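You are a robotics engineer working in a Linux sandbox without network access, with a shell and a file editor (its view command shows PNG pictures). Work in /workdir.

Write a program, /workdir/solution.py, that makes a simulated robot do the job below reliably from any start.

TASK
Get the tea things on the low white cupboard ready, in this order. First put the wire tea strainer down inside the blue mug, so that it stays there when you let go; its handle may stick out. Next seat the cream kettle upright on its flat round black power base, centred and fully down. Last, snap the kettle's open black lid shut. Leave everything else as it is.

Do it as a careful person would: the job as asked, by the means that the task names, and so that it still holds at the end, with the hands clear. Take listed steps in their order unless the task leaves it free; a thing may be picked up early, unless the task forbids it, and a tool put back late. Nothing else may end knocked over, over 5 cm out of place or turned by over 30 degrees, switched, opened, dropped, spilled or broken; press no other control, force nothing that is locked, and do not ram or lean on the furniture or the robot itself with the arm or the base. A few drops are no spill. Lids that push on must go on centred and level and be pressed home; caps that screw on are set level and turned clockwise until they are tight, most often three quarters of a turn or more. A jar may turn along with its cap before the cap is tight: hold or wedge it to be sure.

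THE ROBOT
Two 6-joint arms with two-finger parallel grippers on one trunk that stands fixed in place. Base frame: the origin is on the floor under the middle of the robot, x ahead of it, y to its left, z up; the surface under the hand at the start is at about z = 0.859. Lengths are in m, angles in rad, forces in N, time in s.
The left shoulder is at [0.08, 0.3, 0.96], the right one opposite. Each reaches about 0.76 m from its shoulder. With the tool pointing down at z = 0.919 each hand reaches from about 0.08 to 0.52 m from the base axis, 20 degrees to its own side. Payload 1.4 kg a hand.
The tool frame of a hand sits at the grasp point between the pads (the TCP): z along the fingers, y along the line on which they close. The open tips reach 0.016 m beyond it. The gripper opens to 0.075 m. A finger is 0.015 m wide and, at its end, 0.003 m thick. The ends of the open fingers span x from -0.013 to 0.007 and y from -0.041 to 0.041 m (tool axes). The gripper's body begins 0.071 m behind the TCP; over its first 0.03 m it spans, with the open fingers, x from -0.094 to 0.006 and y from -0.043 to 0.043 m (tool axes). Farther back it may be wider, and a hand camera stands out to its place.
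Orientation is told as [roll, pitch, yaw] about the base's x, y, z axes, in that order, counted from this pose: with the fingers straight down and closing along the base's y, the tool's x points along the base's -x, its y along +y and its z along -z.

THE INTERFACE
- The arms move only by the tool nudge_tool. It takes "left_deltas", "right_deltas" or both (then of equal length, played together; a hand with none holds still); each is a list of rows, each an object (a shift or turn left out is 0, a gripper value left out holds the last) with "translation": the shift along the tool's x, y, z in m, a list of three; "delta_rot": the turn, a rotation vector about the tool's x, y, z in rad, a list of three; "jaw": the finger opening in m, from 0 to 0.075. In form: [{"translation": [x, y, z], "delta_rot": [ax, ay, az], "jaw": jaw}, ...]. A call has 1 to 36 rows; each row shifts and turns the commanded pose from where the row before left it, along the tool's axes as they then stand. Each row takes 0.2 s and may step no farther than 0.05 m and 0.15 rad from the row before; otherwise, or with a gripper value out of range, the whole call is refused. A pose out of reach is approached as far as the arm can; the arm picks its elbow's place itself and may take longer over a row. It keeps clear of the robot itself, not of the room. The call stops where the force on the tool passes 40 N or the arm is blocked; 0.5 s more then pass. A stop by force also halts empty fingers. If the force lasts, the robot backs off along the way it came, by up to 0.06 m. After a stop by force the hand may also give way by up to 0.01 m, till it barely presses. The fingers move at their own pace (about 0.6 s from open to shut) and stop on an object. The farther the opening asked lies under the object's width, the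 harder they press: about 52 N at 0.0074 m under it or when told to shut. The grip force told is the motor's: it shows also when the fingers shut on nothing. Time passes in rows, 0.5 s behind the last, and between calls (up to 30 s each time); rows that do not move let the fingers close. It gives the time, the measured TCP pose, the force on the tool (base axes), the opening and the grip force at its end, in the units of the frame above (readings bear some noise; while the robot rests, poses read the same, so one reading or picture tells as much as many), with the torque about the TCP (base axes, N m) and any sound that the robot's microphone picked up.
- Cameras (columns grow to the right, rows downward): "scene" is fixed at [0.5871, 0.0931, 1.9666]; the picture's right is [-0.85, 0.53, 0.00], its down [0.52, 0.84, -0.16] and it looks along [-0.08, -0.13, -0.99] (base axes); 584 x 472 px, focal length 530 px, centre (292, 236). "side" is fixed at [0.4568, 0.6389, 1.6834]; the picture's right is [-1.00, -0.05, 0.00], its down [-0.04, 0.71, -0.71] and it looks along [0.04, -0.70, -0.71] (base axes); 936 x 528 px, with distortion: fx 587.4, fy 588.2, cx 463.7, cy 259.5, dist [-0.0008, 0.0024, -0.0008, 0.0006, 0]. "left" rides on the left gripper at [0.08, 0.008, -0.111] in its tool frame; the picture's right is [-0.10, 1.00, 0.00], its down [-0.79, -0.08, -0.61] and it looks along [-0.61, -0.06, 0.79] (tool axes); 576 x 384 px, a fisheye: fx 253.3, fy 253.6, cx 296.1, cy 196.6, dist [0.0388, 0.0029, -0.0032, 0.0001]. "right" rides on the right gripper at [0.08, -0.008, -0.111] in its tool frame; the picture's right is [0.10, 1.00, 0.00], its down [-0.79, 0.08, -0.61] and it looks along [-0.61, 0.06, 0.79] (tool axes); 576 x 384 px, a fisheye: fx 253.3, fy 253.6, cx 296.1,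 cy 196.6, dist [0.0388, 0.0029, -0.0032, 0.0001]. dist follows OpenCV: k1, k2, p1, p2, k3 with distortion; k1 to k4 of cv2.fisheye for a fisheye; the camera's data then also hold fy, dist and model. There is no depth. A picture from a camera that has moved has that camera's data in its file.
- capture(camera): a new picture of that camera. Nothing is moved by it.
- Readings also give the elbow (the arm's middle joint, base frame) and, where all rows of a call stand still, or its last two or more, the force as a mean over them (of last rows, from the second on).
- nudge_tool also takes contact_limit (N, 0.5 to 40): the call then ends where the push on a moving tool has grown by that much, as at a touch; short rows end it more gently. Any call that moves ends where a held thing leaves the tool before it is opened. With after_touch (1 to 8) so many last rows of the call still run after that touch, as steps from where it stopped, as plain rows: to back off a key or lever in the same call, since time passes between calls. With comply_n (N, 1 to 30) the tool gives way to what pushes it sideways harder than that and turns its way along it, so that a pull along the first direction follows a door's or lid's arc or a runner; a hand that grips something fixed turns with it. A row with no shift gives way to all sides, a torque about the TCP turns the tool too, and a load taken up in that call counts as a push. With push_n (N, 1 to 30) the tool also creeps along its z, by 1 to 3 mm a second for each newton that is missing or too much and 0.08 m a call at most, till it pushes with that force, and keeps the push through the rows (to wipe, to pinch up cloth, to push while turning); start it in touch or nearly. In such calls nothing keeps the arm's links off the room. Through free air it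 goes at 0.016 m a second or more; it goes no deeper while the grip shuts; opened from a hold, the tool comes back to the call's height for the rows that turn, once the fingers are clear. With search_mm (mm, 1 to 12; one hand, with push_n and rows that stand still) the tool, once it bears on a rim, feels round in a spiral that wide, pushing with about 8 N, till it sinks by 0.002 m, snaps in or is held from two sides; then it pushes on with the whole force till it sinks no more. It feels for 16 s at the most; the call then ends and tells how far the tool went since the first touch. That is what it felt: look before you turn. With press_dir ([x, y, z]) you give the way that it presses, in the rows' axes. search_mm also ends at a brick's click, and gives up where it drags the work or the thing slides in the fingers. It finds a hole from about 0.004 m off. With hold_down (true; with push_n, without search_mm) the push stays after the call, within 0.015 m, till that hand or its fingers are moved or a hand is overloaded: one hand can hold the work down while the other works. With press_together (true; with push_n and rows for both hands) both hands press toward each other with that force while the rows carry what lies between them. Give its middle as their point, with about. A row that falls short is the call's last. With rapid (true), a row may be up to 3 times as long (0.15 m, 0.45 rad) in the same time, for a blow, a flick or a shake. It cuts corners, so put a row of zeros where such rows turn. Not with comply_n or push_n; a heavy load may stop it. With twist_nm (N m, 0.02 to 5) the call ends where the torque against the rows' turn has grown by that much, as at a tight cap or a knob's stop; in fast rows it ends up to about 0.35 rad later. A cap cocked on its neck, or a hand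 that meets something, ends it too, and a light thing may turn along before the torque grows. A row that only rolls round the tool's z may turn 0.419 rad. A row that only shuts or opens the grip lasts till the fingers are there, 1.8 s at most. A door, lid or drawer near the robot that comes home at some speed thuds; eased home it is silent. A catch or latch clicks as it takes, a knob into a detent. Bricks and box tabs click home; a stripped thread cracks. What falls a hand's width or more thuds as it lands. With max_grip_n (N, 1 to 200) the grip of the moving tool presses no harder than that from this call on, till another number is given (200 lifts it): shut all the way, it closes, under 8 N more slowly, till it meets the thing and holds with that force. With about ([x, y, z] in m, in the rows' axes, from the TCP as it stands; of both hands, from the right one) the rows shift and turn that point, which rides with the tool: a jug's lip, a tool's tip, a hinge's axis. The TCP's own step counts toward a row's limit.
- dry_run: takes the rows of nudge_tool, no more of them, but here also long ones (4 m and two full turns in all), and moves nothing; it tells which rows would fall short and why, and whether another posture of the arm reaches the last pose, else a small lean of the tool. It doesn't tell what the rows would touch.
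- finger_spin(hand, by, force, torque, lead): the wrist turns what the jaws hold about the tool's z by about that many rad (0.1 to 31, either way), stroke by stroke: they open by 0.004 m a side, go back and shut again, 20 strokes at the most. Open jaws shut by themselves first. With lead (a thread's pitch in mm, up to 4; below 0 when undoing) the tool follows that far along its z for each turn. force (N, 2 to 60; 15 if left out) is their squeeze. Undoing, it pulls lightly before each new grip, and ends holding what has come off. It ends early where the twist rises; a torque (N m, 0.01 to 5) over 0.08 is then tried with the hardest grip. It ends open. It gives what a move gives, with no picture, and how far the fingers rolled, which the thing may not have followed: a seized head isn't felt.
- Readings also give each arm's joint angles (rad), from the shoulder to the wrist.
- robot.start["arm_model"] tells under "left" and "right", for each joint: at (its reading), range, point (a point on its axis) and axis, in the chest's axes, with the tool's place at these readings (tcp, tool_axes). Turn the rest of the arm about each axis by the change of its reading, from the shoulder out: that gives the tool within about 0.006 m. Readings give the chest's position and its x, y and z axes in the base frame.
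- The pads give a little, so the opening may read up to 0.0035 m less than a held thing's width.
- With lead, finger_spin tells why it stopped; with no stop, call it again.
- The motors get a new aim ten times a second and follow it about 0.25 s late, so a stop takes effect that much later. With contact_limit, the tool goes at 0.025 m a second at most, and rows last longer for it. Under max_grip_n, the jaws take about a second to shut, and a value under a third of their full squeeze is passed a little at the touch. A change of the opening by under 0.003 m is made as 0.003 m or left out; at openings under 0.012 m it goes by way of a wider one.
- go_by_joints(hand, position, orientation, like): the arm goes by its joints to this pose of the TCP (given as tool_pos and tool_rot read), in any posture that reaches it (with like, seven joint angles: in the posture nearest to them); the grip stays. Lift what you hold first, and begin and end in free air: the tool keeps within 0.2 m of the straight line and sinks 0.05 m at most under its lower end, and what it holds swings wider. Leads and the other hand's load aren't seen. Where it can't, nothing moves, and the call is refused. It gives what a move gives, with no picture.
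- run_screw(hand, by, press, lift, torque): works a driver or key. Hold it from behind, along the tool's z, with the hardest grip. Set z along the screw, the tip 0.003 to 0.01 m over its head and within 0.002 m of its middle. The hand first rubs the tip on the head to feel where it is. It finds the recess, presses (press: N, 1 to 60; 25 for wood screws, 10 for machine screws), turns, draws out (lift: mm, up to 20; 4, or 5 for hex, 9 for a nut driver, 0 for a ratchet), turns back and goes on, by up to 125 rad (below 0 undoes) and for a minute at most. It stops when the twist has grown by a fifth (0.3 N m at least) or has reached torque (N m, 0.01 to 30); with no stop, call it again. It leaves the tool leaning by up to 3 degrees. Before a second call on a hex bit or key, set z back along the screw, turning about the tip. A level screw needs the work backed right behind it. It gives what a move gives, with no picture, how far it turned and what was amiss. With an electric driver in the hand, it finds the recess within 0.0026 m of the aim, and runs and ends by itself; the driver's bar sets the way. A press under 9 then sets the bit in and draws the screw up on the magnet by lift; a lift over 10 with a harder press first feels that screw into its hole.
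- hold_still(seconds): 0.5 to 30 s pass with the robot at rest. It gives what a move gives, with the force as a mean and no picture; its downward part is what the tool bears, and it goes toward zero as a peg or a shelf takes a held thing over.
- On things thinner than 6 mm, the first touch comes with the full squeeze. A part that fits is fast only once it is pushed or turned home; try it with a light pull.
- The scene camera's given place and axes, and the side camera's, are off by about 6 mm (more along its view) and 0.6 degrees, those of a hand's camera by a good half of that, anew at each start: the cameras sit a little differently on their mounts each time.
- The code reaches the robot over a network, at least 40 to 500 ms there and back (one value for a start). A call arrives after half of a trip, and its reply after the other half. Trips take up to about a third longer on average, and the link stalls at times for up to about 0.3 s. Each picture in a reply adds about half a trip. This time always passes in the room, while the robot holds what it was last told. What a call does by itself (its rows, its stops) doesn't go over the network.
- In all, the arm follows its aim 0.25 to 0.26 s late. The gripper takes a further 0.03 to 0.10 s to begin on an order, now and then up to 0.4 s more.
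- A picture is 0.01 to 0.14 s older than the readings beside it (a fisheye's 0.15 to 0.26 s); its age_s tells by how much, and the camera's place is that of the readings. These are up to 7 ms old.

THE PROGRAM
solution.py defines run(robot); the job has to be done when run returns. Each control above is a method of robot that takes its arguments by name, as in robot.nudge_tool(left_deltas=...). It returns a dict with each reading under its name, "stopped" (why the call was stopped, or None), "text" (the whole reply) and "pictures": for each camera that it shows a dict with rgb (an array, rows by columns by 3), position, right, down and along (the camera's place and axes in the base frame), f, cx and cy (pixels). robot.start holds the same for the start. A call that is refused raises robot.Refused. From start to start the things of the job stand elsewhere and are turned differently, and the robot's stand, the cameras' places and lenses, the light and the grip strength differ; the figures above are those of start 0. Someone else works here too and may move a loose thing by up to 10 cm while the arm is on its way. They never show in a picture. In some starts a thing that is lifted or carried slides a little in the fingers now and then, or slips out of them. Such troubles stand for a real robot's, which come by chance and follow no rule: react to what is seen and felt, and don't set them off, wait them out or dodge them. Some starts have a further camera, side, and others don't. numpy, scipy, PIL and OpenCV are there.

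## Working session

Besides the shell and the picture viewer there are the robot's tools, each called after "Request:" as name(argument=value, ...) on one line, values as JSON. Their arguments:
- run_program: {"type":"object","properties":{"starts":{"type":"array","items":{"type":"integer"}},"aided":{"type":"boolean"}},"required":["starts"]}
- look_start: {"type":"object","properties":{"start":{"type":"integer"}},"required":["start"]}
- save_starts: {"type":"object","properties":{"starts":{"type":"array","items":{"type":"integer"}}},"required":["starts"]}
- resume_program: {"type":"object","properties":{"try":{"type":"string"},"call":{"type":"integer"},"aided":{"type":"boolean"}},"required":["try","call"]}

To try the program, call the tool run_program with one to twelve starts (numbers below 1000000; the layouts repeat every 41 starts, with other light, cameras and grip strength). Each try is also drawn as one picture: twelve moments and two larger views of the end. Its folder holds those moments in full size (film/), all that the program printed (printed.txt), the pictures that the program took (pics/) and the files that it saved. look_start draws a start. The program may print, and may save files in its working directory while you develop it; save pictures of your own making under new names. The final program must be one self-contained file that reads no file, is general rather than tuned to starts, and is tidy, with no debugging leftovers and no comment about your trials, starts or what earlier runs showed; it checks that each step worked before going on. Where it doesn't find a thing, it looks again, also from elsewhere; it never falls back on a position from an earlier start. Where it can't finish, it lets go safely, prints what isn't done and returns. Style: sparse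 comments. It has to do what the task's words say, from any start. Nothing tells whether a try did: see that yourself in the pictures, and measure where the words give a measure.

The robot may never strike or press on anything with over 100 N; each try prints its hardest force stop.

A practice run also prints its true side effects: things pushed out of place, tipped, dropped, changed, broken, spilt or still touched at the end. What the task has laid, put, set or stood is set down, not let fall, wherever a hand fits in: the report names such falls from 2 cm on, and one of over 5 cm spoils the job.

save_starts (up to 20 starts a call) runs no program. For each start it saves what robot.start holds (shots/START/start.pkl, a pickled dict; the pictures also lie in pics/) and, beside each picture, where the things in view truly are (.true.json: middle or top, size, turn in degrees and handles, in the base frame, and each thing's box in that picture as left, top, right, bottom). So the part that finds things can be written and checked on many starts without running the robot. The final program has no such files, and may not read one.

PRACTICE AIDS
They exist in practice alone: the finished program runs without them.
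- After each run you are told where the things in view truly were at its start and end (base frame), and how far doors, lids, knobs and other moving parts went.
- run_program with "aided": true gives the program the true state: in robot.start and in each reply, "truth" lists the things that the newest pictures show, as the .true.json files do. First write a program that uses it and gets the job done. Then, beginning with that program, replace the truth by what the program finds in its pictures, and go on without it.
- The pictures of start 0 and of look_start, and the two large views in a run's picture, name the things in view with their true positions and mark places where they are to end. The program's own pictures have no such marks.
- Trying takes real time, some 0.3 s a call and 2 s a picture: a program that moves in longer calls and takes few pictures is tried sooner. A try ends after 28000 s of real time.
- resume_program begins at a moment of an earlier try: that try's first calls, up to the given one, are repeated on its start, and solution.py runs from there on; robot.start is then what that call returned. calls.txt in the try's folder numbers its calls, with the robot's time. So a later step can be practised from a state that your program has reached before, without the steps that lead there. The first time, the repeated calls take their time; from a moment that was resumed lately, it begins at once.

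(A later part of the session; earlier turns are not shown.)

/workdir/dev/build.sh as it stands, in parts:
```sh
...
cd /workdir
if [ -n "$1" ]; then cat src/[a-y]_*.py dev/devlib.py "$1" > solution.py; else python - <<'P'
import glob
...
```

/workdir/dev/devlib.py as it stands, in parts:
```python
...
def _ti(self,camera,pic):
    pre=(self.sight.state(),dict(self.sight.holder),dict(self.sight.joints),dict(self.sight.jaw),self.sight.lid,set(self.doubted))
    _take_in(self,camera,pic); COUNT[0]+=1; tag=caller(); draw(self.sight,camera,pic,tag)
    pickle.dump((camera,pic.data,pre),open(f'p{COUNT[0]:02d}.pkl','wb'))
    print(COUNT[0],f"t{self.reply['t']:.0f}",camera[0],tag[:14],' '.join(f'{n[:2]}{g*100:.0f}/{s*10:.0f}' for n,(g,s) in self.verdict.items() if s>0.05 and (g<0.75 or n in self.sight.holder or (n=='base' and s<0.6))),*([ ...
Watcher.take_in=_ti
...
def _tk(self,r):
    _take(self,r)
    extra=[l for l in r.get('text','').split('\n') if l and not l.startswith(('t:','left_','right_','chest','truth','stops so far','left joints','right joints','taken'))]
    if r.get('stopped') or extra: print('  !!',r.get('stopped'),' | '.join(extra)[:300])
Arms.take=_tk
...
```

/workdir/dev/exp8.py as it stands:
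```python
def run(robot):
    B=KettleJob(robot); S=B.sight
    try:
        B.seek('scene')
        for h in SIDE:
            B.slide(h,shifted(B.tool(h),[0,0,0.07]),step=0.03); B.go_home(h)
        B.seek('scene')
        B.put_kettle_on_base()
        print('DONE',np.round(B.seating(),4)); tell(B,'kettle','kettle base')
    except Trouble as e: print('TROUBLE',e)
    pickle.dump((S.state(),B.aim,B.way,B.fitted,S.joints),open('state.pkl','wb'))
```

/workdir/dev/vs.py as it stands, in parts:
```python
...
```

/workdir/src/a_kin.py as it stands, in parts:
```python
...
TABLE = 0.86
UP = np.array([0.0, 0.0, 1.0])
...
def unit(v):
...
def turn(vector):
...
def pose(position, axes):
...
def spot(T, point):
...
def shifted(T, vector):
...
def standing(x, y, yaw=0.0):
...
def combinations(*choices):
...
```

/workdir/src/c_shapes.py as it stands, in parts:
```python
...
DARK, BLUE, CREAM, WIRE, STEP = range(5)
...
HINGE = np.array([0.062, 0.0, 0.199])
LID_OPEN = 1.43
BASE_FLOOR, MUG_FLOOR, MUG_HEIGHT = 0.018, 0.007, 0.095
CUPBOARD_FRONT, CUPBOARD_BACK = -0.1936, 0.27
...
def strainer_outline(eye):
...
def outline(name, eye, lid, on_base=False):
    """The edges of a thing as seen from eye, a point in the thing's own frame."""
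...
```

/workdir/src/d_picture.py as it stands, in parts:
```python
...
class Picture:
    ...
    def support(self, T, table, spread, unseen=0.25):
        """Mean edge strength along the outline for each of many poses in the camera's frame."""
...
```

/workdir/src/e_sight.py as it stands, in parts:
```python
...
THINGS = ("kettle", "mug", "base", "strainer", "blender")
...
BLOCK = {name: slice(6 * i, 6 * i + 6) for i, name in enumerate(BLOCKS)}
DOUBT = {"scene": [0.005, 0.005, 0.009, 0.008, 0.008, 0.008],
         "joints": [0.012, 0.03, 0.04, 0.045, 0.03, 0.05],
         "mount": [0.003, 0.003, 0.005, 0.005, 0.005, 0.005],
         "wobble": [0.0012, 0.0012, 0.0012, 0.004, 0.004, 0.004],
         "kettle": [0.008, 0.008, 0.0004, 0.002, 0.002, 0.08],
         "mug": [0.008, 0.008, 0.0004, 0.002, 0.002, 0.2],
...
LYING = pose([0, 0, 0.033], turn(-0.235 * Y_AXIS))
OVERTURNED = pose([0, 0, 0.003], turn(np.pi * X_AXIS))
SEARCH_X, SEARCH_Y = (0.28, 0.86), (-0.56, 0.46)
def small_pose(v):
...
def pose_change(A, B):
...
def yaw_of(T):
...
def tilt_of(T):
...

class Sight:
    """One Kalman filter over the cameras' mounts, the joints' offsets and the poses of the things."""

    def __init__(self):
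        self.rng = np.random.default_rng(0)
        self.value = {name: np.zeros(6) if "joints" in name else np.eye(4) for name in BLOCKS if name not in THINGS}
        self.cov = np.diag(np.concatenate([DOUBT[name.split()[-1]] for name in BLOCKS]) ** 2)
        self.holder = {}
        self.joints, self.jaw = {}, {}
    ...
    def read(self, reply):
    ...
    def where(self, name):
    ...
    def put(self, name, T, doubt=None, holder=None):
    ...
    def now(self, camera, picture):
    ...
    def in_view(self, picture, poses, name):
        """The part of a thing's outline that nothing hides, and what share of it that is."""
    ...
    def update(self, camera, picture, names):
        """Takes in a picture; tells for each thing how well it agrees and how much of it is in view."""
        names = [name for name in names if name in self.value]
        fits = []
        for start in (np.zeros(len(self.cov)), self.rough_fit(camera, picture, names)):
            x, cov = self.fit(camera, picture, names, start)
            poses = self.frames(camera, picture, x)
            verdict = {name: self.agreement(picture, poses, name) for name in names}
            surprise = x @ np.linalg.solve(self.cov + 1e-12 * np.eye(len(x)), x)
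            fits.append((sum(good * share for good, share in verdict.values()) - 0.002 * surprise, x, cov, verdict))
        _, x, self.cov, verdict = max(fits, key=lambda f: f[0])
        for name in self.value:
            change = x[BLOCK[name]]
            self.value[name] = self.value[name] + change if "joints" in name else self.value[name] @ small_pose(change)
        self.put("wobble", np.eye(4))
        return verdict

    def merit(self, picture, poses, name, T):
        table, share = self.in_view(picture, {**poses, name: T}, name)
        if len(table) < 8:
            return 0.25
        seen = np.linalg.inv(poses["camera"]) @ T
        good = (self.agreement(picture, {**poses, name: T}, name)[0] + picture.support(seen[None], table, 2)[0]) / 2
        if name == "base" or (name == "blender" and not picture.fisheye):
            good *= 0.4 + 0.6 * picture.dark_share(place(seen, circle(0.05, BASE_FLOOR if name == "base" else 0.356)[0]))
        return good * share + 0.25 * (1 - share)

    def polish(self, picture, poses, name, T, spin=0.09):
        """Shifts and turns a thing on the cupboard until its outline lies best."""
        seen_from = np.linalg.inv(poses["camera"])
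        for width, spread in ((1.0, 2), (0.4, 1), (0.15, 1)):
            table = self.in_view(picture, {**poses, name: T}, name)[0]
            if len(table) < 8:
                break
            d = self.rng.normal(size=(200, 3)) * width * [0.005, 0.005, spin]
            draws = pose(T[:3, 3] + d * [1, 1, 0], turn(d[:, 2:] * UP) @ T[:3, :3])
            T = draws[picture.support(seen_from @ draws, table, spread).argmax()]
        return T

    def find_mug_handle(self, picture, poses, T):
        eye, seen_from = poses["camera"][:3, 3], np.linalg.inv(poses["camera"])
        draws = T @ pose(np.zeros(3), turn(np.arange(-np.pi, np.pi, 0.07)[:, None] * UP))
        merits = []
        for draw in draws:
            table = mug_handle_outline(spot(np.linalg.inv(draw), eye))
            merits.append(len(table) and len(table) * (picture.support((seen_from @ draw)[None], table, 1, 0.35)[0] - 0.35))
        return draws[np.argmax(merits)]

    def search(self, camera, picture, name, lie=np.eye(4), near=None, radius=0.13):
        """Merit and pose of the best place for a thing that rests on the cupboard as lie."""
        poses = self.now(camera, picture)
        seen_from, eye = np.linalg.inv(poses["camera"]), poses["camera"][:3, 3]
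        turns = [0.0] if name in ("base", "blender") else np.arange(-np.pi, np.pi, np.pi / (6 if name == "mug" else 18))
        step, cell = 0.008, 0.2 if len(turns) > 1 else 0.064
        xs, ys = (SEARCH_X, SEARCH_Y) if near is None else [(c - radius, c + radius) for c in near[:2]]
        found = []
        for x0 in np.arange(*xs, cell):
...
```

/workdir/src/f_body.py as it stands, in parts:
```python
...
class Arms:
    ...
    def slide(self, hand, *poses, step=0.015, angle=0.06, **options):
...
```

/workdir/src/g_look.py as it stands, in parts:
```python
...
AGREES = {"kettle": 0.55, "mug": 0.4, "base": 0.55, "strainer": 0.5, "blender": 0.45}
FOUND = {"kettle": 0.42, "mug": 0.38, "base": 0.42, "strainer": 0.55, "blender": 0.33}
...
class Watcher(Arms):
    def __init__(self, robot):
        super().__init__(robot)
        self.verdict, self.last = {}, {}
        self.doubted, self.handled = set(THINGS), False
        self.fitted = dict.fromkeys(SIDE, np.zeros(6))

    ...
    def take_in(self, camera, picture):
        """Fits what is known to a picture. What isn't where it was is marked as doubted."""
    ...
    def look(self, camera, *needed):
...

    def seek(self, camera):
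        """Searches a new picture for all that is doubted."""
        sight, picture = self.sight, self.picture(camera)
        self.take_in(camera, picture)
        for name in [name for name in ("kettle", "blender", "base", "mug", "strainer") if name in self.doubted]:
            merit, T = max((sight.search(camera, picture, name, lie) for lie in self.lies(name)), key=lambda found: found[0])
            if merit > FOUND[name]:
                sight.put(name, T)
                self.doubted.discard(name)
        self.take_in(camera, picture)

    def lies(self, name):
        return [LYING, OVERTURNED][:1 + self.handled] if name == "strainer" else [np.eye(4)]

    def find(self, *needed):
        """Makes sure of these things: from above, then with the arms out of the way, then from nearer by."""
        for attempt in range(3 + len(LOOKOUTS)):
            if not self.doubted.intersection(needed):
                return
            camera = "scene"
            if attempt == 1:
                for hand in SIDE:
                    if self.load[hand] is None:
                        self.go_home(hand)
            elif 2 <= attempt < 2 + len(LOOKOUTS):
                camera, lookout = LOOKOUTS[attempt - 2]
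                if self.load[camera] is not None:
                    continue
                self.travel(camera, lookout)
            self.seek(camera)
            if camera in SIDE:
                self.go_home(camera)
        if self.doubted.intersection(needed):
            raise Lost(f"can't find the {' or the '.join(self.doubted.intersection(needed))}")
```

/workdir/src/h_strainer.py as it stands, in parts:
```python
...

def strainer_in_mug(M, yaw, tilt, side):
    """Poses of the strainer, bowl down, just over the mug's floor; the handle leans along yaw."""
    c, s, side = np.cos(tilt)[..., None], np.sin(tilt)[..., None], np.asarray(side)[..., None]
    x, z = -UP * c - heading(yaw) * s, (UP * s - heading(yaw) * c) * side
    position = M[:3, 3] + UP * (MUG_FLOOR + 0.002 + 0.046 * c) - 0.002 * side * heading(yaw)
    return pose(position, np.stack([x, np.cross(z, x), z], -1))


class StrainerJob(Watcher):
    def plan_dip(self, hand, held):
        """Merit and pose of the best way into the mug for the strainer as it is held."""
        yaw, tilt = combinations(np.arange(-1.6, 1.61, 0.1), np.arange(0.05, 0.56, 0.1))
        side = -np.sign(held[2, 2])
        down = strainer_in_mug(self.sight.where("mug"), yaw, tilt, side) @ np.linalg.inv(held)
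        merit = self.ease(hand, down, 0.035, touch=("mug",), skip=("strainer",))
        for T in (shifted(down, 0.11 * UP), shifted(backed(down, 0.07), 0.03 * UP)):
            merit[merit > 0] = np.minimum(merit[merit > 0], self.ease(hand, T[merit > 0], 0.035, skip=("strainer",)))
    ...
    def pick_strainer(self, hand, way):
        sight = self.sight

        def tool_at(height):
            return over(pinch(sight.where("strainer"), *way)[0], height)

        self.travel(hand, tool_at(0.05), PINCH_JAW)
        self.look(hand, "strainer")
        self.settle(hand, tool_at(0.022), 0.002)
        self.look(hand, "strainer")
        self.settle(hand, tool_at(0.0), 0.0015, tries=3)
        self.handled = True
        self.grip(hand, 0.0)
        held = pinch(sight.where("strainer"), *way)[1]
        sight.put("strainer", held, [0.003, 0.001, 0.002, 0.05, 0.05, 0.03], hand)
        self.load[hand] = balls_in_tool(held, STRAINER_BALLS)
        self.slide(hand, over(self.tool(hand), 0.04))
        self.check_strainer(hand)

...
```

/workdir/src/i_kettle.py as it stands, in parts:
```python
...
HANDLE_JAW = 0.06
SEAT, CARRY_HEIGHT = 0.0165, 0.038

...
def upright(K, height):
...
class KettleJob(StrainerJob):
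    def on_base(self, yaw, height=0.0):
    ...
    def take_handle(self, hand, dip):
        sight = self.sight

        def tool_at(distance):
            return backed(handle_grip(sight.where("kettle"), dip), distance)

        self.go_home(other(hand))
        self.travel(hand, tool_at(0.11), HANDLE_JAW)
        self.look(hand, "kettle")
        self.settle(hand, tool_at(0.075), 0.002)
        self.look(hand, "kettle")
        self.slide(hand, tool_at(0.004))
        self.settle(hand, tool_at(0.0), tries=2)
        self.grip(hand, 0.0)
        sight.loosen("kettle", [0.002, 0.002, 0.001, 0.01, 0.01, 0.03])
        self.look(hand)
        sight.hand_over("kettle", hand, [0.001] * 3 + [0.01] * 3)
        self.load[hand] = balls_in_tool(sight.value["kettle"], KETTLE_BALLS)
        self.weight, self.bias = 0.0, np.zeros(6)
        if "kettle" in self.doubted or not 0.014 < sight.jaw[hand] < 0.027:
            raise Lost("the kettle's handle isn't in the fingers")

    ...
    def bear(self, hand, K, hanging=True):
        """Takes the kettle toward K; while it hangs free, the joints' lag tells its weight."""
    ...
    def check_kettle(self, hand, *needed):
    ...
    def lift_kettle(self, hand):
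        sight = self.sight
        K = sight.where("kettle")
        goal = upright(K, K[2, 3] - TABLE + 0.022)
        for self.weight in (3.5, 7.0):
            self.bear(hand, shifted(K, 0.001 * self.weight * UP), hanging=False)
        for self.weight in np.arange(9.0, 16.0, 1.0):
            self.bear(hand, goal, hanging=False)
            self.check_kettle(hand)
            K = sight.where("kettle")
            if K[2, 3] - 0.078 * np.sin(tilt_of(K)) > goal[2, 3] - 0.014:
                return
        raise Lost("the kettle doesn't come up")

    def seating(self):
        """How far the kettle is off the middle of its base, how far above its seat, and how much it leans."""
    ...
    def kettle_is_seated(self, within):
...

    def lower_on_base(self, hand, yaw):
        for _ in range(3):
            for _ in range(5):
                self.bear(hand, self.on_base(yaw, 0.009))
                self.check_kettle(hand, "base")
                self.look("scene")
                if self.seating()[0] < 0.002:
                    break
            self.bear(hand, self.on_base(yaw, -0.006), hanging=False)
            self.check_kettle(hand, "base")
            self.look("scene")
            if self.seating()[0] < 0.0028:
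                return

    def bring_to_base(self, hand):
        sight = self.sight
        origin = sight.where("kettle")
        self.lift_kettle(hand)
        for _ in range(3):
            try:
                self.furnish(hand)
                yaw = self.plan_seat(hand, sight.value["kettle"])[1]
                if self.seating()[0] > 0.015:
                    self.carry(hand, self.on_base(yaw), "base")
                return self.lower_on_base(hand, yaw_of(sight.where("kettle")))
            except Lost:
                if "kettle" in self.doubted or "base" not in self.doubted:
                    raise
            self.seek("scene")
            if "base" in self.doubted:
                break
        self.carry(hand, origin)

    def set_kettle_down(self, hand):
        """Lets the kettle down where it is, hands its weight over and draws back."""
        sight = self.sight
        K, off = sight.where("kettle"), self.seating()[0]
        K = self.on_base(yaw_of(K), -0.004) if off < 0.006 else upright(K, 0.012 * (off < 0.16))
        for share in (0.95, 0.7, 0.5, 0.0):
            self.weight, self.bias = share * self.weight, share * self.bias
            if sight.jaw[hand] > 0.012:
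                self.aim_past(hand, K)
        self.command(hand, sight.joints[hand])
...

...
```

View /tmp/m1.png

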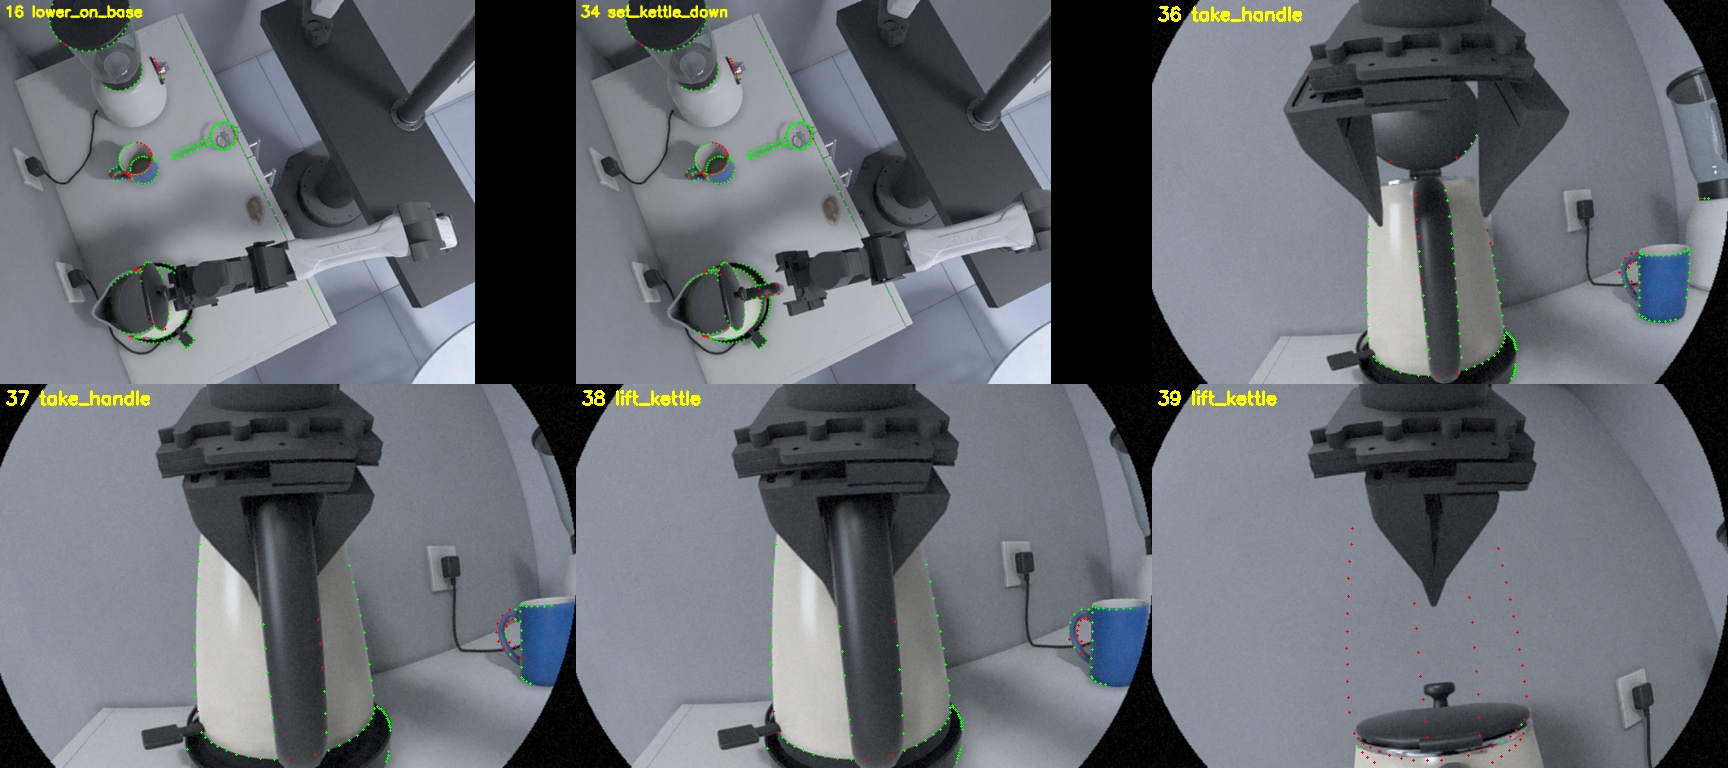

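```bash
cd /workdir; python - <<'P'
f='src/c_shapes.py'; s=open(f).read()
s=s.replace("LID_OPEN = 1.43\n","LID_OPEN, LID_AJAR = 1.43, 0.05\n")
s=s.replace("BASE_FLOOR, MUG_FLOOR, MUG_HEIGHT = 0.018, 0.007, 0.095","SEAT, MUG_FLOOR, MUG_HEIGHT = 0.0165, 0.007, 0.095")
open(f,'w').write(s)
f='src/e_sight.py'; s=open(f).read()
s=s.replace("BASE_FLOOR","SEAT")
s=s.replace('''class Sight:''','''def kettle_at_rest(flat, base):
    """How a kettle rests at these places: on the cupboard, on the base, or leaning off its rim."""
    away = (flat - base)[..., :3, 3] * [1, 1, 0]
    d = np.linalg.norm(away, axis=-1, keepdims=True)
    lean = np.arcsin(0.023 / np.maximum(d - 0.0115, 0.05)) * (d > 0.085) * (d < 0.166)
    height = np.where(d > 0.085, 0.078 * np.sin(lean), np.where(d < 0.007, SEAT, 0.021))
    return pose(flat[..., :3, 3] + UP * height, turn(np.cross(UP, unit(away)) * lean) @ flat[..., :3, :3])


class Sight:''')
s=s.replace('''        _, x, self.cov, verdict = max(fits, key=lambda f: f[0])
        for name in self.value:
            change = x[BLOCK[name]]
            self.value[name] = self.value[name] + change if "joints" in name else self.value[name] @ small_pose(change)
        self.put("wobble", np.eye(4))
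        return verdict
''','''        _, x, self.cov, verdict = max(fits, key=lambda f: f[0])
        self.apply(x)
        return verdict

    def apply(self, x):
        for name in self.value:
            change = x[BLOCK[name]]
            self.value[name] = self.value[name] + change if "joints" in name else self.value[name] @ small_pose(change)
        self.put("wobble", np.eye(4))

    def level(self, name):
        """Takes in that a thing stands flat on the cupboard."""
        T, rows = self.value[name], np.arange(2, 5) + BLOCK[name].start
        gain = self.cov[:, rows] @ np.linalg.inv(self.cov[np.ix_(rows, rows)] + np.diag([3e-4, 2e-3, 2e-3]) ** 2)
        self.apply(gain @ pose_change(T, standing(T[0, 3], T[1, 3], yaw_of(T)))[2:5])
        self.cov -= gain @ self.cov[rows]
''')
a=s.index("    def polish("); b=s.index("    def find_mug_handle(")
s=s[:a]+'''    def polish(self, picture, poses, name, lie, flat, spin):
        """Shifts and turns a thing on the cupboard until its outline lies best."""
        seen_from = np.linalg.inv(poses["camera"])
        for width, spread in ((1.0, 2), (0.4, 1), (0.15, 1)):
            table = self.in_view(picture, {**poses, name: lie(flat)}, name)[0]
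            if len(table) < 8:
                break
            d = self.rng.normal(size=(200, 3)) * width * [0.005, 0.005, spin]
            draws = pose(flat[:3, 3] + d * [1, 1, 0], turn(d[:, 2:] * UP) @ flat[:3, :3])
            flat = draws[picture.support(seen_from @ lie(draws), table, spread).argmax()]
        return lie(flat)

'''+s[b:]
a=s.index("    def search(")
s=s[:a]+'''    def search(self, camera, picture, name, lie):
        """Merit and pose of the best place for a thing; lie turns places on the cupboard into its poses."""
        poses = self.now(camera, picture)
        seen_from, eye = np.linalg.inv(poses["camera"]), poses["camera"][:3, 3]
        turns = [0.0] if name in ("base", "blender") else np.arange(-np.pi, np.pi, np.pi / (6 if name == "mug" else 18))
        step, cell = 0.008, 0.2 if len(turns) > 1 else 0.064
        found = []
        for x0 in np.arange(*SEARCH_X, cell):
            for y0 in np.arange(*SEARCH_Y, cell):
                grid = np.mgrid[x0:min(x0 + cell, SEARCH_X[1]):step, y0:min(y0 + cell, SEARCH_Y[1]):step, 0:1].reshape(3, -1).T
                for yaw in turns:
                    flats = shifted(standing(0, 0, yaw), grid)
                    table = outline(name, spot(np.linalg.inv(lie(standing(*grid.mean(0)[:2], yaw))), eye), self.lid)
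                    if name == "blender":
                        table = table[table[:, 9] == DARK]
                    merit = picture.support(seen_from @ lie(flats), table[::1 + len(table) // 45], 3)
                    found.append((merit.max(), flats[merit.argmax()]))
        found.sort(key=lambda f: -f[0])
        best, tried = (0.0, None), []
        for _, flat in found:
            if any(np.abs(pose_change(flat, other) / ([0.03] * 3 + [0.5] * 3)).max() < 1 for other in tried):
                continue
            tried.append(flat)
            T = self.polish(picture, poses, name, lie, flat, 0.09 * (len(turns) > 1))
            best = max(best, (self.merit(picture, poses, name, T), T), key=lambda b: b[0])
            if len(tried) >= 10:
                break
        if name == "mug" and best[1] is not None:
            T = self.find_mug_handle(picture, poses, best[1])
            best = self.merit(picture, poses, name, T), T
        return best

    def search_kettle(self, camera, picture):
        """As search, for a kettle that may stand on its base and whose lid may have dropped."""
        found = []
        for self.lid in (LID_OPEN, LID_AJAR):
            found.append((*self.search(camera, picture, "kettle", lambda T: kettle_at_rest(T, self.value["base"])), self.lid))
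        merit, T, self.lid = max(found, key=lambda f: f[0])
        return merit, T

    def search_strainer(self, camera, picture):
        """As search, for a strainer that may have turned over or may stand in the mug."""
        found = [self.search(camera, picture, "strainer", lambda T: T @ lie) for lie in (LYING, OVERTURNED)]
        poses = self.now(camera, picture)
        ways = combinations(np.arange(-np.pi, np.pi, 0.08), np.arange(0.0, 0.5, 0.04), [1, -1])
        draws = strainer_in_mug(self.value["mug"], *ways)
        handle = np.vstack(strainer_outline(UP)[1:])
        merits = picture.support(np.linalg.inv(poses["camera"]) @ draws, handle[handle[:, 0] < -0.06], 1)
        found += [(self.merit(picture, poses, "strainer", T), T) for T in draws[np.argsort(-merits)[:10]]]
        return max(found, key=lambda f: f[0])
'''
h=open('src/h_strainer.py').read()
a=h.index("def strainer_in_mug"); b=h.index("class StrainerJob")
s=s.replace("def kettle_at_rest",h[a:b]+"def kettle_at_rest")
open('src/h_strainer.py','w').write((h[:a]+h[b:]).replace("self.handled = True",'self.handled.add("strainer")'))
open(f,'w').write(s)

f='src/g_look.py'; s=open(f).read()
s=s.replace("self.doubted, self.handled = set(THINGS), False","self.doubted, self.handled = set(THINGS), set()")
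a=s.index("    def seek("); b=s.index("    def find(")
s=s[:a]+'''    def seek(self, camera):
        """Searches a new picture for all that is doubted."""
        sight, picture = self.sight, self.picture(camera)
        self.take_in(camera, picture)
        for name in ("kettle", "blender", "base", "mug", "strainer"):
            if name not in self.doubted or name in sight.holder:
                continue
            doubt = np.array(DOUBT[name])
            if name in self.handled:
                merit, T = (sight.search_kettle if name == "kettle" else sight.search_strainer)(camera, picture)
                doubt = np.maximum(doubt, [0, 0, 0.003, 0.04, 0.04, 0])
            else:
                merit, T = sight.search(camera, picture, name, lambda T: T @ LYING if name == "strainer" else T)
            if merit > FOUND[name]:
                sight.put(name, T, doubt)
                self.doubted.discard(name)
        self.take_in(camera, picture)

'''+s[b:]
open(f,'w').write(s)

f='src/i_kettle.py'; s=open(f).read()
s=s.replace("SEAT, CARRY_HEIGHT = 0.0165, 0.038","CARRY_HEIGHT = 0.038")
a=s.index("    def lower_on_base("); b=s.index("    def bring_to_base(")
s=s[:a]+'''    def seat_error(self):
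        return (self.sight.where("kettle") - self.on_base(0.0))[:3, 3] * [1, 1, 0]

    def lower_on_base(self, hand):
        """Centres the kettle just over its seat and lets it down; a miss is allowed for the next time."""
        yaw, allowance = yaw_of(self.sight.where("kettle")), np.zeros(3)
        for attempt in range(4):
            for _ in range(4):
                self.bear(hand, shifted(self.on_base(yaw, 0.01), allowance))
                self.check_kettle(hand, "base")
                self.look("scene")
                if np.linalg.norm(self.seat_error() - allowance) < 0.0025:
                    break
            weight = self.weight
            for self.weight, height in ((weight, 0.002), (0.65 * weight, 0.0)):
                self.bear(hand, shifted(self.on_base(yaw, height), allowance), hanging=False)
            self.check_kettle(hand, "base")
            self.look("scene")
            if attempt == 3 or self.kettle_is_seated(0.003):
                return
            allowance -= 0.5 * np.clip(self.seat_error(), -0.005, 0.005)
            self.weight = weight
            self.bear(hand, self.on_base(yaw, 0.018), hanging=False)

'''+s[b:]
s=s.replace('''return self.lower_on_base(hand, yaw_of(sight.where("kettle")))''','''return self.lower_on_base(hand)''')
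s=s.replace('''        K, off = sight.where("kettle"), self.seating()[0]
        K = self.on_base(yaw_of(K), -0.004) if off < 0.006 else upright(K, 0.012 * (off < 0.16))
        for share in (0.95, 0.7, 0.5, 0.0):
''','''        K = sight.where("kettle")
        if not self.kettle_is_seated(0.006):
            K = kettle_at_rest(upright(K, 0.0), sight.where("base"))
        for share in (0.85, 0.55, 0.0):
''')
s=s.replace('''        self.slide(hand, tool_at(0.004))
''','''        if sight.where("base")[2, 3] < TABLE + 0.0025:
            sight.level("base")
        self.handled.add("kettle")
        self.slide(hand, tool_at(0.007))
''')
open(f,'w').write(s)
f='dev/devlib.py'; s=open(f).read()
s+='''
_level=Sight.level
def _lv(self,n):
    T=self.value[n]; print('   level',n,round((T[2,3]-TABLE)*1e3,1),round(tilt_of(T)*57.3,1)); _level(self,n)
Sight.level=_lv
'''
s=s.replace("""if r.get('stopped') or extra: print('  !!',r.get('stopped'),' | '.join(extra)[:300])""","""if r.get('stopped') or extra: print('  !!',(' | '.join(extra) or r.get('stopped'))[:110])""")
s=s.replace("(g<0.75 or n in","(g<AGREES[n]+0.12 or n in")
open(f,'w').write(s)
P
grep -n BASE_FLOOR src/*; dev/build.sh dev/exp8.py
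```

```text
(no output)
```

Request:
run_program(starts=[2,31,24], aided=true)

```text
start 2: the program ran to its end; ended at 82 s after 68 calls; force stops 0; side effects: none; picture: runs/023_start2/film.png
truly, at the start (base frame, m): tea strainer middle [0.454, -0.141, 0.884], turned 173.0 degrees; mug top [0.622, -0.15, 0.867], turned 2.0 degrees; kettle middle [0.519, 0.02, 0.958], turned -180.0 degrees; kettle base top [0.716, 0.159, 0.877], turned -14.0 degrees; kettle lid middle [0.497, 0.019, 1.116], turned to 81.9 degrees (shut 0.0, open 82.0); blender speed dial middle [0.477, -0.34, 0.945], turned to 0.0 degrees (shut 0.0, open 120.0); kettle switch middle [0.495, 0.117, 0.882], turned to -0.0 degrees (shut 0.0, open 14.0); right cupboard door middle [0.367, -0.294, 0.67], turned to 0.0 degrees (shut 0.0, open 108.0); left cupboard door middle [0.367, 0.154, 0.67], turned to 0.0 degrees (shut 0.0, open 108.0); blender middle [0.57, -0.34, 0.935], turned -90.0 degrees; blender jug middle [0.57, -0.365, 1.113], turned -90.0 degrees; kettle base middle [0.716, 0.159, 0.871], turned -14.0 degrees; mug middle [0.64, -0.149, 0.907], turned 2.0 degrees; blender lid middle [0.57, -0.34, 1.222], turned -90.0 degrees; kettle base cord middle [0.812, 0.154, 0.897]
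truly, at the end (base frame, m): tea strainer middle [0.454, -0.141, 0.884], turned 173.0 degrees; mug top [0.622, -0.15, 0.867], turned 2.0 degrees; kettle middle [0.688, 0.162, 0.974], turned 168.0 degrees; kettle base top [0.716, 0.159, 0.877], turned -14.0 degrees; kettle lid middle [0.667, 0.166, 1.132], turned to 81.9 degrees (shut 0.0, open 82.0); kettle switch middle [0.684, 0.261, 0.898], turned to 0.0 degrees (shut 0.0, open 14.0); kettle base middle [0.716, 0.159, 0.871], turned -14.0 degrees; blender speed dial middle [0.477, -0.34, 0.945], turned to 0.0 degrees (shut 0.0, open 120.0); kettle base plug middle [0.828, 0.06, 1.02], turned -90.0 degrees; blender jug middle [0.57, -0.365, 1.113], turned -90.0 degrees; kettle base cord middle [0.812, 0.154, 0.897]; blender lid middle [0.57, -0.34, 1.222], turned -90.0 degrees; blender middle [0.57, -0.34, 0.935], turned -90.0 degrees; mug middle [0.64, -0.149, 0.907], turned 2.0 degrees; left cupboard door middle [0.367, 0.154, 0.67], turned to 0.0 degrees (shut 0.0, open 108.0)
truly, parts that move: kettle lid turns from 0 (shut) to 82 (open) degrees: 81.9 at the start, 81.8 to 81.9 on the way, 81.9 at the end; blender speed dial turns from 0 (shut) to 120 (open) degrees: 0 at the start, 0 to 0 on the way, 0 at the end; kettle switch turns from 0 (shut) to 14 (open) degrees: -0 at the start, -0 to -0 on the way, 0 at the end; right cupboard door turns from 0 (shut) to 108 (open) degrees: 0 at the start, 0 to 0 on the way, 0 at the end; left cupboard door turns from 0 (shut) to 108 (open) degrees: 0 at the start, 0 to 0 on the way, 0 at the end
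1 t0 s run  DOUBT base kettle mug blender strainer
2 t0 s run 
3 t14 s run 
4 t14 s run 
5 t22 l take_handle ba90/6
6 t25 l take_handle ba92/5
   level base -0.9 0.4
7 t32 l take_handle ba89/5
8 t37 l lift_kettle ke93/5 ba90/5 j19.8 in[ 60   4 138] z5 W9.0
9 t40 l lift_kettle ke95/5 ba89/4 j19.8 in[ 61   4 138] z17 W10.0
10 t43 l carry ke93/5 ba90/3 st52/4 j19.8 in[ 61   4 138] z33 W9.9
11 t46 l carry ke95/5 ba91/3 j19.8 in[ 60   4 138] z40 W9.8
12 t50 l carry ke91/5 ba90/2 j19.8 in[ 61   4 137] z36 W9.6
13 t52 l carry ke88/5 j19.8 in[ 61   4 137] z36 W10.1
14 t55 l carry ke94/5 ba100/1 j19.8 in[ 60   3 138] z43 W9.7 seat 2.0 26.3 0.8
15 t58 l lower_on_base ke92/5 ba100/1 j19.8 in[ 61   3 137] z28 W9.7 seat 1.6 11.4 0.1
16 t58 s lower_on_base ke77/7 ba88/2 j19.8 in[ 62   4 136] z27 W9.7 seat 4.2 11.0 1.5
17 t62 l lower_on_base ke96/5 ba100/1 j19.8 in[ 61   3 137] z19 W9.9 seat 3.3 2.7 0.3
18 t62 s lower_on_base ke79/7 ba94/3 j19.8 in[ 62   3 136] z19 W9.9 seat 3.1 2.5 0.9
19 t66 l lower_on_base ke92/5 ba100/1 j19.8 in[ 61   4 137] z22 W10.1 seat 1.3 6.0 0.0
20 t66 s lower_on_base ke79/7 ba94/2 j19.8 in[ 62   4 136] z22 W10.1 seat 1.4 5.6 0.7
21 t70 l lower_on_base ke96/5 ba100/1 j19.8 in[ 61   3 136] z20 W6.6 seat 3.4 3.4 0.6
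22 t70 s lower_on_base ke81/7 ba94/3 j19.8 in[ 61   3 136] z20 W6.6 seat 1.4 3.4 0.1
23 t80 l set_kettle_dow ba100/2 seat 3.0 1.7 0.5
24 t80 s set_kettle_dow ba96/4 seat 1.8 1.8 0.9
DONE [0.002 0.002 0.016]
   TRUE kettle [0.688, 0.162, 0.974] yaw 168.0 tilt 0 [0.876, 1.072] 
   TRUE kettle base [0.716, 0.159, 0.871] yaw -14.0 tilt 0 [0.86, 0.883]

start 31: the program ran to its end; ended at 97 s after 75 calls; force stops 0; side effects: none; picture: runs/023_start31/film.png
truly, at the start (base frame, m): tea strainer middle [0.49, -0.18, 0.884], turned -90.0 degrees; mug top [0.614, -0.135, 0.867], turned -41.0 degrees; kettle middle [0.569, 0.02, 0.958], turned -180.0 degrees; kettle base top [0.512, 0.228, 0.877], turned -102.0 degrees; kettle lid middle [0.547, 0.019, 1.116], turned to 81.9 degrees (shut 0.0, open 82.0); kettle base middle [0.512, 0.228, 0.871], turned -102.0 degrees; blender speed dial middle [0.527, -0.34, 0.945], turned to 0.0 degrees (shut 0.0, open 120.0); right cupboard door middle [0.417, -0.294, 0.67], turned to 0.0 degrees (shut 0.0, open 108.0); blender middle [0.62, -0.34, 0.935], turned -90.0 degrees; kettle switch middle [0.545, 0.117, 0.882], turned to -0.0 degrees (shut 0.0, open 14.0); left cupboard door middle [0.417, 0.154, 0.67], turned to 0.0 degrees (shut 0.0, open 108.0); mug middle [0.628, -0.147, 0.907], turned -41.0 degrees; blender jug middle [0.62, -0.365, 1.113], turned -90.0 degrees; kettle base cord middle [0.735, 0.128, 0.917]; blender lid middle [0.62, -0.34, 1.222], turned -90.0 degrees; blender cord middle [0.812, -0.24, 0.889]
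truly, at the end (base frame, m): tea strainer middle [0.49, -0.18, 0.884], turned -90.0 degrees; mug top [0.614, -0.135, 0.867], turned -41.0 degrees; kettle middle [0.481, 0.235, 0.974], turned 171.0 degrees; kettle base top [0.512, 0.228, 0.877], turned -102.0 degrees; kettle lid middle [0.459, 0.237, 1.132], turned to 81.8 degrees (shut 0.0, open 82.0); kettle switch middle [0.472, 0.334, 0.898], turned to 0.0 degrees (shut 0.0, open 14.0); kettle base middle [0.512, 0.228, 0.871], turned -102.0 degrees; blender speed dial middle [0.527, -0.34, 0.945], turned to 0.0 degrees (shut 0.0, open 120.0); blender jug middle [0.62, -0.365, 1.113], turned -90.0 degrees; blender lid middle [0.62, -0.34, 1.222], turned -90.0 degrees; blender middle [0.62, -0.34, 0.935], turned -90.0 degrees; left cupboard door middle [0.417, 0.154, 0.67], turned to 0.0 degrees (shut 0.0, open 108.0); kettle base cord middle [0.735, 0.128, 0.916]
truly, parts that move: kettle lid turns from 0 (shut) to 82 (open) degrees: 81.9 at the start, 81.8 to 81.9 on the way, 81.8 at the end; blender speed dial turns from 0 (shut) to 120 (open) degrees: 0 at the start, 0 to 0 on the way, 0 at the end; right cupboard door turns from 0 (shut) to 108 (open) degrees: 0 at the start, 0 to 0 on the way, 0 at the end; kettle switch turns from 0 (shut) to 14 (open) degrees: -0 at the start, -0 to -0 on the way, 0 at the end; left cupboard door turns from 0 (shut) to 108 (open) degrees: 0 at the start, 0 to 0 on the way, 0 at the end
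1 t0 s run  DOUBT mug base blender kettle strainer
2 t0 s run ke59/9 mu46/10 DOUBT strainer
3 t14 s run ke63/9 mu47/10 DOUBT strainer
4 t14 s run ke63/9 mu47/10
5 t26 l take_handle ba97/5
6 t30 l take_handle ba96/4
   level base 0.1 0.6
7 t37 l take_handle ba93/3
8 t42 l lift_kettle ke93/5 ba93/3 j20.2 in[ 57  -3 143] z9 W9.0
9 t45 l lift_kettle ke93/5 ba94/3 j20.2 in[ 57  -3 143] z15 W10.0
10 t48 l carry ke93/5 ba94/2 j20.2 in[ 57  -3 143] z36 W9.8
11 t51 l carry ke93/5 ba100/2 j20.2 in[ 58  -3 143] z37 W9.6
12 t54 l carry ke89/5 ba100/1 j20.2 in[ 58  -3 143] z39 W9.4
13 t58 l carry ke89/5 j20.2 in[ 58  -3 142] z40 W9.0
14 t61 l carry ke89/5 ba100/1 j20.2 in[ 58  -3 142] z35 W9.6 seat 4.9 18.0 1.0
15 t64 l lower_on_base ke90/5 ba100/1 j20.2 in[ 58  -3 142] z24 W9.7 seat 1.0 7.7 0.4
16 t64 s lower_on_base ke75/6 ba78/6 DOUBT mug j20.2 in[ 58  -4 142] z23 W9.7 seat 2.6 6.9 0.5
17 t68 l lower_on_base ke89/5 ba100/1 DOUBT mug j20.2 in[ 57  -4 142] z30 W9.6 seat 2.0 13.7 0.6
18 t68 s lower_on_base ke69/6 ba79/6 DOUBT mug j20.2 in[ 57  -4 142] z30 W9.6 seat 1.5 13.5 0.7
19 t73 l lower_on_base ke92/5 ba96/1 DOUBT mug j20.2 in[ 58  -3 142] z18 W6.2 seat 2.4 1.2 0.3
20 t73 s lower_on_base ke70/6 ba76/6 DOUBT mug j20.2 in[ 58  -4 142] z18 W6.2 seat 3.3 1.1 0.6
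21 t78 l lower_on_base ke86/5 ba100/1 DOUBT mug j20.2 in[ 58  -4 142] z26 W9.1 seat 1.5 9.4 0.1
22 t78 s lower_on_base ke71/6 ba76/6 DOUBT mug j20.2 in[ 58  -4 142] z26 W9.1 seat 1.2 9.2 0.3
23 t82 l lower_on_base ke91/5 ba97/2 DOUBT mug j20.2 in[ 58  -4 142] z17 W5.9 seat 2.2 1.0 0.5
24 t82 s lower_on_base ke74/6 ba76/6 DOUBT mug j20.2 in[ 58  -4 142] z17 W5.9 seat 1.7 0.8 0.4
25 t92 l set_kettle_dow ba100/2 DOUBT mug seat 1.7 -0.9 0.9
26 t92 s set_kettle_dow ba76/6 DOUBT mug seat 1.8 0.1 0.5
27 t92 s find ba76/6 DOUBT mug seat 1.8 0.2 0.5
28 t92 s find mu42/10 ba76/6 seat 1.9 0.3 0.5
DONE [0.002 0.    0.009]
   TRUE kettle [0.481, 0.235, 0.974] yaw 171.0 tilt 0 [0.876, 1.072] 
   TRUE kettle base [0.512, 0.228, 0.871] yaw -102.0 tilt 0 [0.86, 0.883]

start 24: the program ran to its end; ended at 345 s after 244 calls; force stops 0; side effects: kettle base was pushed out of place; kettle base cord was pushed out of place; picture: runs/023_start24/film.png
truly, at the start (base frame, m): tea strainer middle [0.431, -0.247, 0.884], turned -85.0 degrees; mug top [0.587, -0.232, 0.867], turned 86.0 degrees; kettle middle [0.471, -0.067, 0.958], turned 162.0 degrees; kettle base top [0.653, -0.004, 0.881], turned 127.0 degrees; kettle lid middle [0.45, -0.061, 1.116], turned to 81.8 degrees (shut 0.0, open 82.0); blender speed dial middle [0.477, -0.39, 0.945], turned to 0.0 degrees (shut 0.0, open 120.0); right cupboard door middle [0.367, -0.344, 0.67], turned to 0.0 degrees (shut 0.0, open 108.0); kettle switch middle [0.479, 0.032, 0.882], turned to 0.0 degrees (shut 0.0, open 14.0); blender middle [0.57, -0.39, 0.935], turned -90.0 degrees; left cupboard door middle [0.367, 0.104, 0.67], turned to 0.0 degrees (shut 0.0, open 108.0); mug middle [0.588, -0.214,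 0.907], turned 86.0 degrees; blender drive middle [0.57, -0.39, 1.006], turned to 0.0 degrees (shut 0.0, open 180.0); blender jug middle [0.57, -0.415, 1.113], turned -90.0 degrees; kettle base middle [0.653, -0.005, 0.876], turned 127.0 degrees; blender lid middle [0.57, -0.39, 1.222], turned -90.0 degrees
truly, at the end (base frame, m): tea strainer middle [0.431, -0.247, 0.884], turned -85.0 degrees; mug top [0.587, -0.232, 0.867], turned 86.0 degrees; kettle middle [0.708, 0.21, 0.974], turned 173.0 degrees; kettle base top [0.744, 0.206, 0.877], turned -163.0 degrees; kettle lid middle [0.686, 0.212, 1.132], turned to 81.9 degrees (shut 0.0, open 82.0); kettle switch middle [0.696, 0.308, 0.898], turned to 0.0 degrees (shut 0.0, open 14.0); kettle base middle [0.744, 0.206, 0.871], turned -163.0 degrees; blender speed dial middle [0.477, -0.39, 0.945], turned to 0.0 degrees (shut 0.0, open 120.0); blender jug middle [0.57, -0.415, 1.113], turned -90.0 degrees; blender lid middle [0.57, -0.39, 1.222], turned -90.0 degrees; blender drive middle [0.57, -0.39, 1.006], turned to 0.0 degrees (shut 0.0, open 180.0); kettle base cord middle [0.802, 0.064, 0.89]; kettle base plug middle [0.828, 0.01, 1.02], turned -90.0 degrees; blender middle [0.57, -0.39, 0.935], turned -90.0 degrees; mug middle [0.588, -0.214, 0.907], turned 86.0 degrees
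truly, parts that move: kettle lid turns from 0 (shut) to 82 (open) degrees: 81.8 at the start, 81.7 to 82 on the way, 81.9 at the end; blender speed dial turns from 0 (shut) to 120 (open) degrees: 0 at the start, 0 to 0 on the way, 0 at the end; right cupboard door turns from 0 (shut) to 108 (open) degrees: 0 at the start, 0 to 0 on the way, 0 at the end; kettle switch turns from 0 (shut) to 14 (open) degrees: 0 at the start, 0 to 14 on the way, 0 at the end; left cupboard door turns from 0 (shut) to 108 (open) degrees: 0 at the start, 0 to 0 on the way, 0 at the end; blender drive turns from 0 (shut) to 180 (open) degrees: 0 at the start, 0 to 0 on the way, 0 at the end
5 seat 12.7 -14.6 0.4
58 t216 s lower_on_base ke90/4 ba55/4 j19.8 in[ 61  -1 137] z6 W0.5 seat 12.7 -14.6 0.5
59 t222 l lower_on_base ke98/5 ba57/2 j19.8 in[ 62   1 137] z5 W-3.1 seat 12.8 -15.3 0.7
60 t222 s lower_on_base ke91/4 DOUBT base j19.8 in[ 62   0 137] z5 W-3.1 seat 12.8 -15.5 0.9
61 t227 l lower_on_base ke97/5 DOUBT base j19.8 in[ 60   1 139] z5 W-5.3 seat 12.7 -15.5 0.6
62 t227 s bring_to_base ke92/4 DOUBT base j19.8 in[ 60   1 138] z5 W-5.3 seat 12.8 -15.6 0.8
63 t227 s bring_to_base ke92/4 DOUBT base j19.8 in[ 60   1 138] z5 W-5.3
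64 t233 l carry ke95/5 DOUBT base j19.8 in[ 57   3 140] z5 W-5.4
65 t237 l carry ke93/6 DOUBT base j19.8 in[ 37   9 150] z7 W-4.8
66 t241 l carry ke88/6 DOUBT base j19.8 in[ 21  11 155] z6 W-2.9
67 t253 l set_kettle_dow  DOUBT base
68 t253 s set_kettle_dow ke65/8 DOUBT base
69 t253 s find ke65/8 DOUBT base
70 t253 s find ba61/5
71 t261 l take_handle 
72 t269 l take_handle 
73 t277 l take_handle ba92/5
74 t283 l lift_kettle ke94/5 ba92/5 j19.8 in[ 66  -3 135] z5 W9.0
75 t287 l lift_kettle ke93/5 ba90/5 j19.8 in[ 66  -4 135] z13 W10.0
76 t291 l carry ke95/5 ba92/4 j19.8 in[ 66  -4 135] z26 W10.4
77 t295 l carry ke90/5 ba100/2 j19.8 in[ 66  -3 135] z44 W10.0
78 t298 l carry ke88/5 j19.8 in[ 66  -3 135] z42 W9.9
79 t302 l carry ke94/5 ba70/2 j19.8 in[ 67  -4 134] z22 W10.2 seat 10.3 2.6 3.6
80 t306 l lower_on_base ke94/5 ba73/1 j19.8 in[ 66  -3 134] z21 W9.9 seat 6.8 1.7 0.6
81 t306 s lower_on_base ke76/4 ba75/4 j19.8 in[ 60  -2 137] z25 W9.9 seat 11.1 5.0 1.0
82 t311 l lower_on_base ke89/5 ba63/1 j19.8 in[ 67  -4 134] z43 W9.8 seat 3.9 22.9 1.8
83 t311 s lower_on_base ke80/3 ba71/4 j19.8 in[ 66  -4 135] z46 W9.8 seat 4.7 24.8 3.3
84 t316 l lower_on_base ke92/5 ba80/1 j19.8 in[ 66  -4 135] z23 W10.0 seat 7.4 1.7 1.2
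85 t316 s lower_on_base ke67/4 ba73/4 j19.8 in[ 65  -6 131] z26 W10.0 seat 10.9 4.9 2.4
86 t322 l lower_on_base ke87/5 ba61/1 j19.8 in[ 67  -3 134] z26 W9.9 seat 4.0 4.6 0.6
87 t322 s lower_on_base ke90/3 ba73/4 j19.8 in[ 55  -5 136] z36 W9.9 seat 9.1 14.0 2.4
88 t328 l lower_on_base ke85/5 ba66/2 j19.8 in[ 68  -4 133] z2 W6.5 seat 12.6 -19.6 3.4
89 t328 s lower_on_base ke85/3 ba64/4 j19.8 in[ 54  -3 135] z13 W6.5 seat 2.8 -9.2 0.2
90 t341 l set_kettle_dow ba72/3 seat 8.5 -19.6 0.8
91 t341 s set_kettle_dow ke63/6 ba81/4 seat 3.2 -19.7 0.5
DONE [ 0.003 -0.02   0.009]
   TRUE kettle [0.708, 0.21, 0.974] yaw 173.0 tilt 0 [0.876, 1.072] 
   TRUE kettle base [0.744, 0.206, 0.871] yaw -163.0 tilt 0 [0.86, 0.883]
```

```bash
cd /workdir; grep -v '^$' runs/023_start24/printed.txt | head -44 | cut -c1-140; python dev/vs.py 023_start24 4 6 9 12 14 15
```

```text
1 t0 s run  DOUBT kettle blender base strainer mug
2 t0 s run 
3 t15 s run 
4 t15 s run 
5 t22 l take_handle ba100/5
6 t28 l take_handle ba100/5
   level base -1.1 2.7
7 t36 l take_handle ba81/5
8 t43 l lift_kettle ke94/5 ba81/5 j19.5 in[ 60  -3 136] z6 W9.0
9 t47 l lift_kettle ke94/5 ba72/5 j19.5 in[ 60  -3 135] z16 W10.0
10 t51 l carry ke95/5 ba65/4 j19.5 in[ 60  -3 135] z32 W9.9
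11 t55 l carry ke95/5 ba71/3 j19.5 in[ 61  -3 135] z42 W9.6
12 t59 l carry ke94/5 ba81/3 j19.8 in[ 72  -5 131] z22 W10.8
13 t63 l carry ke88/4 ba25/3 j19.8 in[ 73  -5 131] z17 W13.2
14 t67 l carry ke89/4 ba6/1 j19.8 in[ 73  -4 131] z30 W11.3
15 t71 l lower_on_base ke91/5 ba0/2 j20.1 in[ 73  -5 131] z18 W10.2
16 t71 s lower_on_base ke67/6 j20.1 in[ 73  -6 131] z18 W10.2
17 t76 l lower_on_base ke88/5 ba0/2 j20.1 in[ 73  -6 131] z18 W9.3
18 t76 s lower_on_base ke72/7 j20.1 in[ 73  -6 131] z18 W9.3
19 t82 l lower_on_base ke91/5 ba0/2 j20.1 in[ 73  -6 131] z18 W8.5
20 t82 s lower_on_base ke76/6 j20.1 in[ 74  -6 131] z17 W8.5
21 t86 l lower_on_base ke91/5 ba0/2 j20.1 in[ 73  -5 131] z18 W8.2
22 t86 s lower_on_base ke70/6 j20.1 in[ 73  -6 131] z18 W8.2
23 t93 l lower_on_base ke91/5 ba1/2 j20.1 in[ 73  -6 131] z18 W5.4
24 t93 s lower_on_base ke70/7 j20.1 in[ 73  -6 131] z17 W5.4
25 t99 l lower_on_base ke89/5 ba0/2 j20.1 in[ 73  -6 131] z18 W7.9
26 t99 s lower_on_base ke72/7 j20.1 in[ 73  -6 131] z18 W7.9
27 t105 l lower_on_base ke92/5 ba1/2 j20.1 in[ 73  -6 131] z19 W8.2
28 t105 s lower_on_base ke74/7 j20.1 in[ 73  -6 131] z18 W8.2
29 t110 l lower_on_base ke92/5 ba1/2 j20.1 in[ 73  -6 131] z18 W7.9
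30 t110 s lower_on_base ke74/7 j20.1 in[ 73  -6 131] z18 W7.9
31 t115 l lower_on_base ke88/5 ba0/2 j20.1 in[ 73  -6 131] z19 W7.7
32 t115 s lower_on_base ke74/7 j20.1 in[ 73  -6 131] z18 W7.7
33 t122 l lower_on_base ke89/5 ba1/2 j20.1 in[ 73  -6 131] z18 W5.0
34 t122 s lower_on_base ke76/7 j20.1 in[ 73  -6 131] z18 W5.0
35 t128 l lower_on_base ba8/3 DOUBT kettle j20.1 in[ 73  -6 131] z20 W7.5
  !! heard: click
  !! heard: click
36 t140 l set_kettle_dow ba19/2 DOUBT kettle
37 t140 s set_kettle_dow mu45/10 DOUBT kettle
Trying again: the kettle isn't where it was.
38 t140 s find  DOUBT kettle
39 t140 s find 
40 t150 l take_handle ba24/2
```

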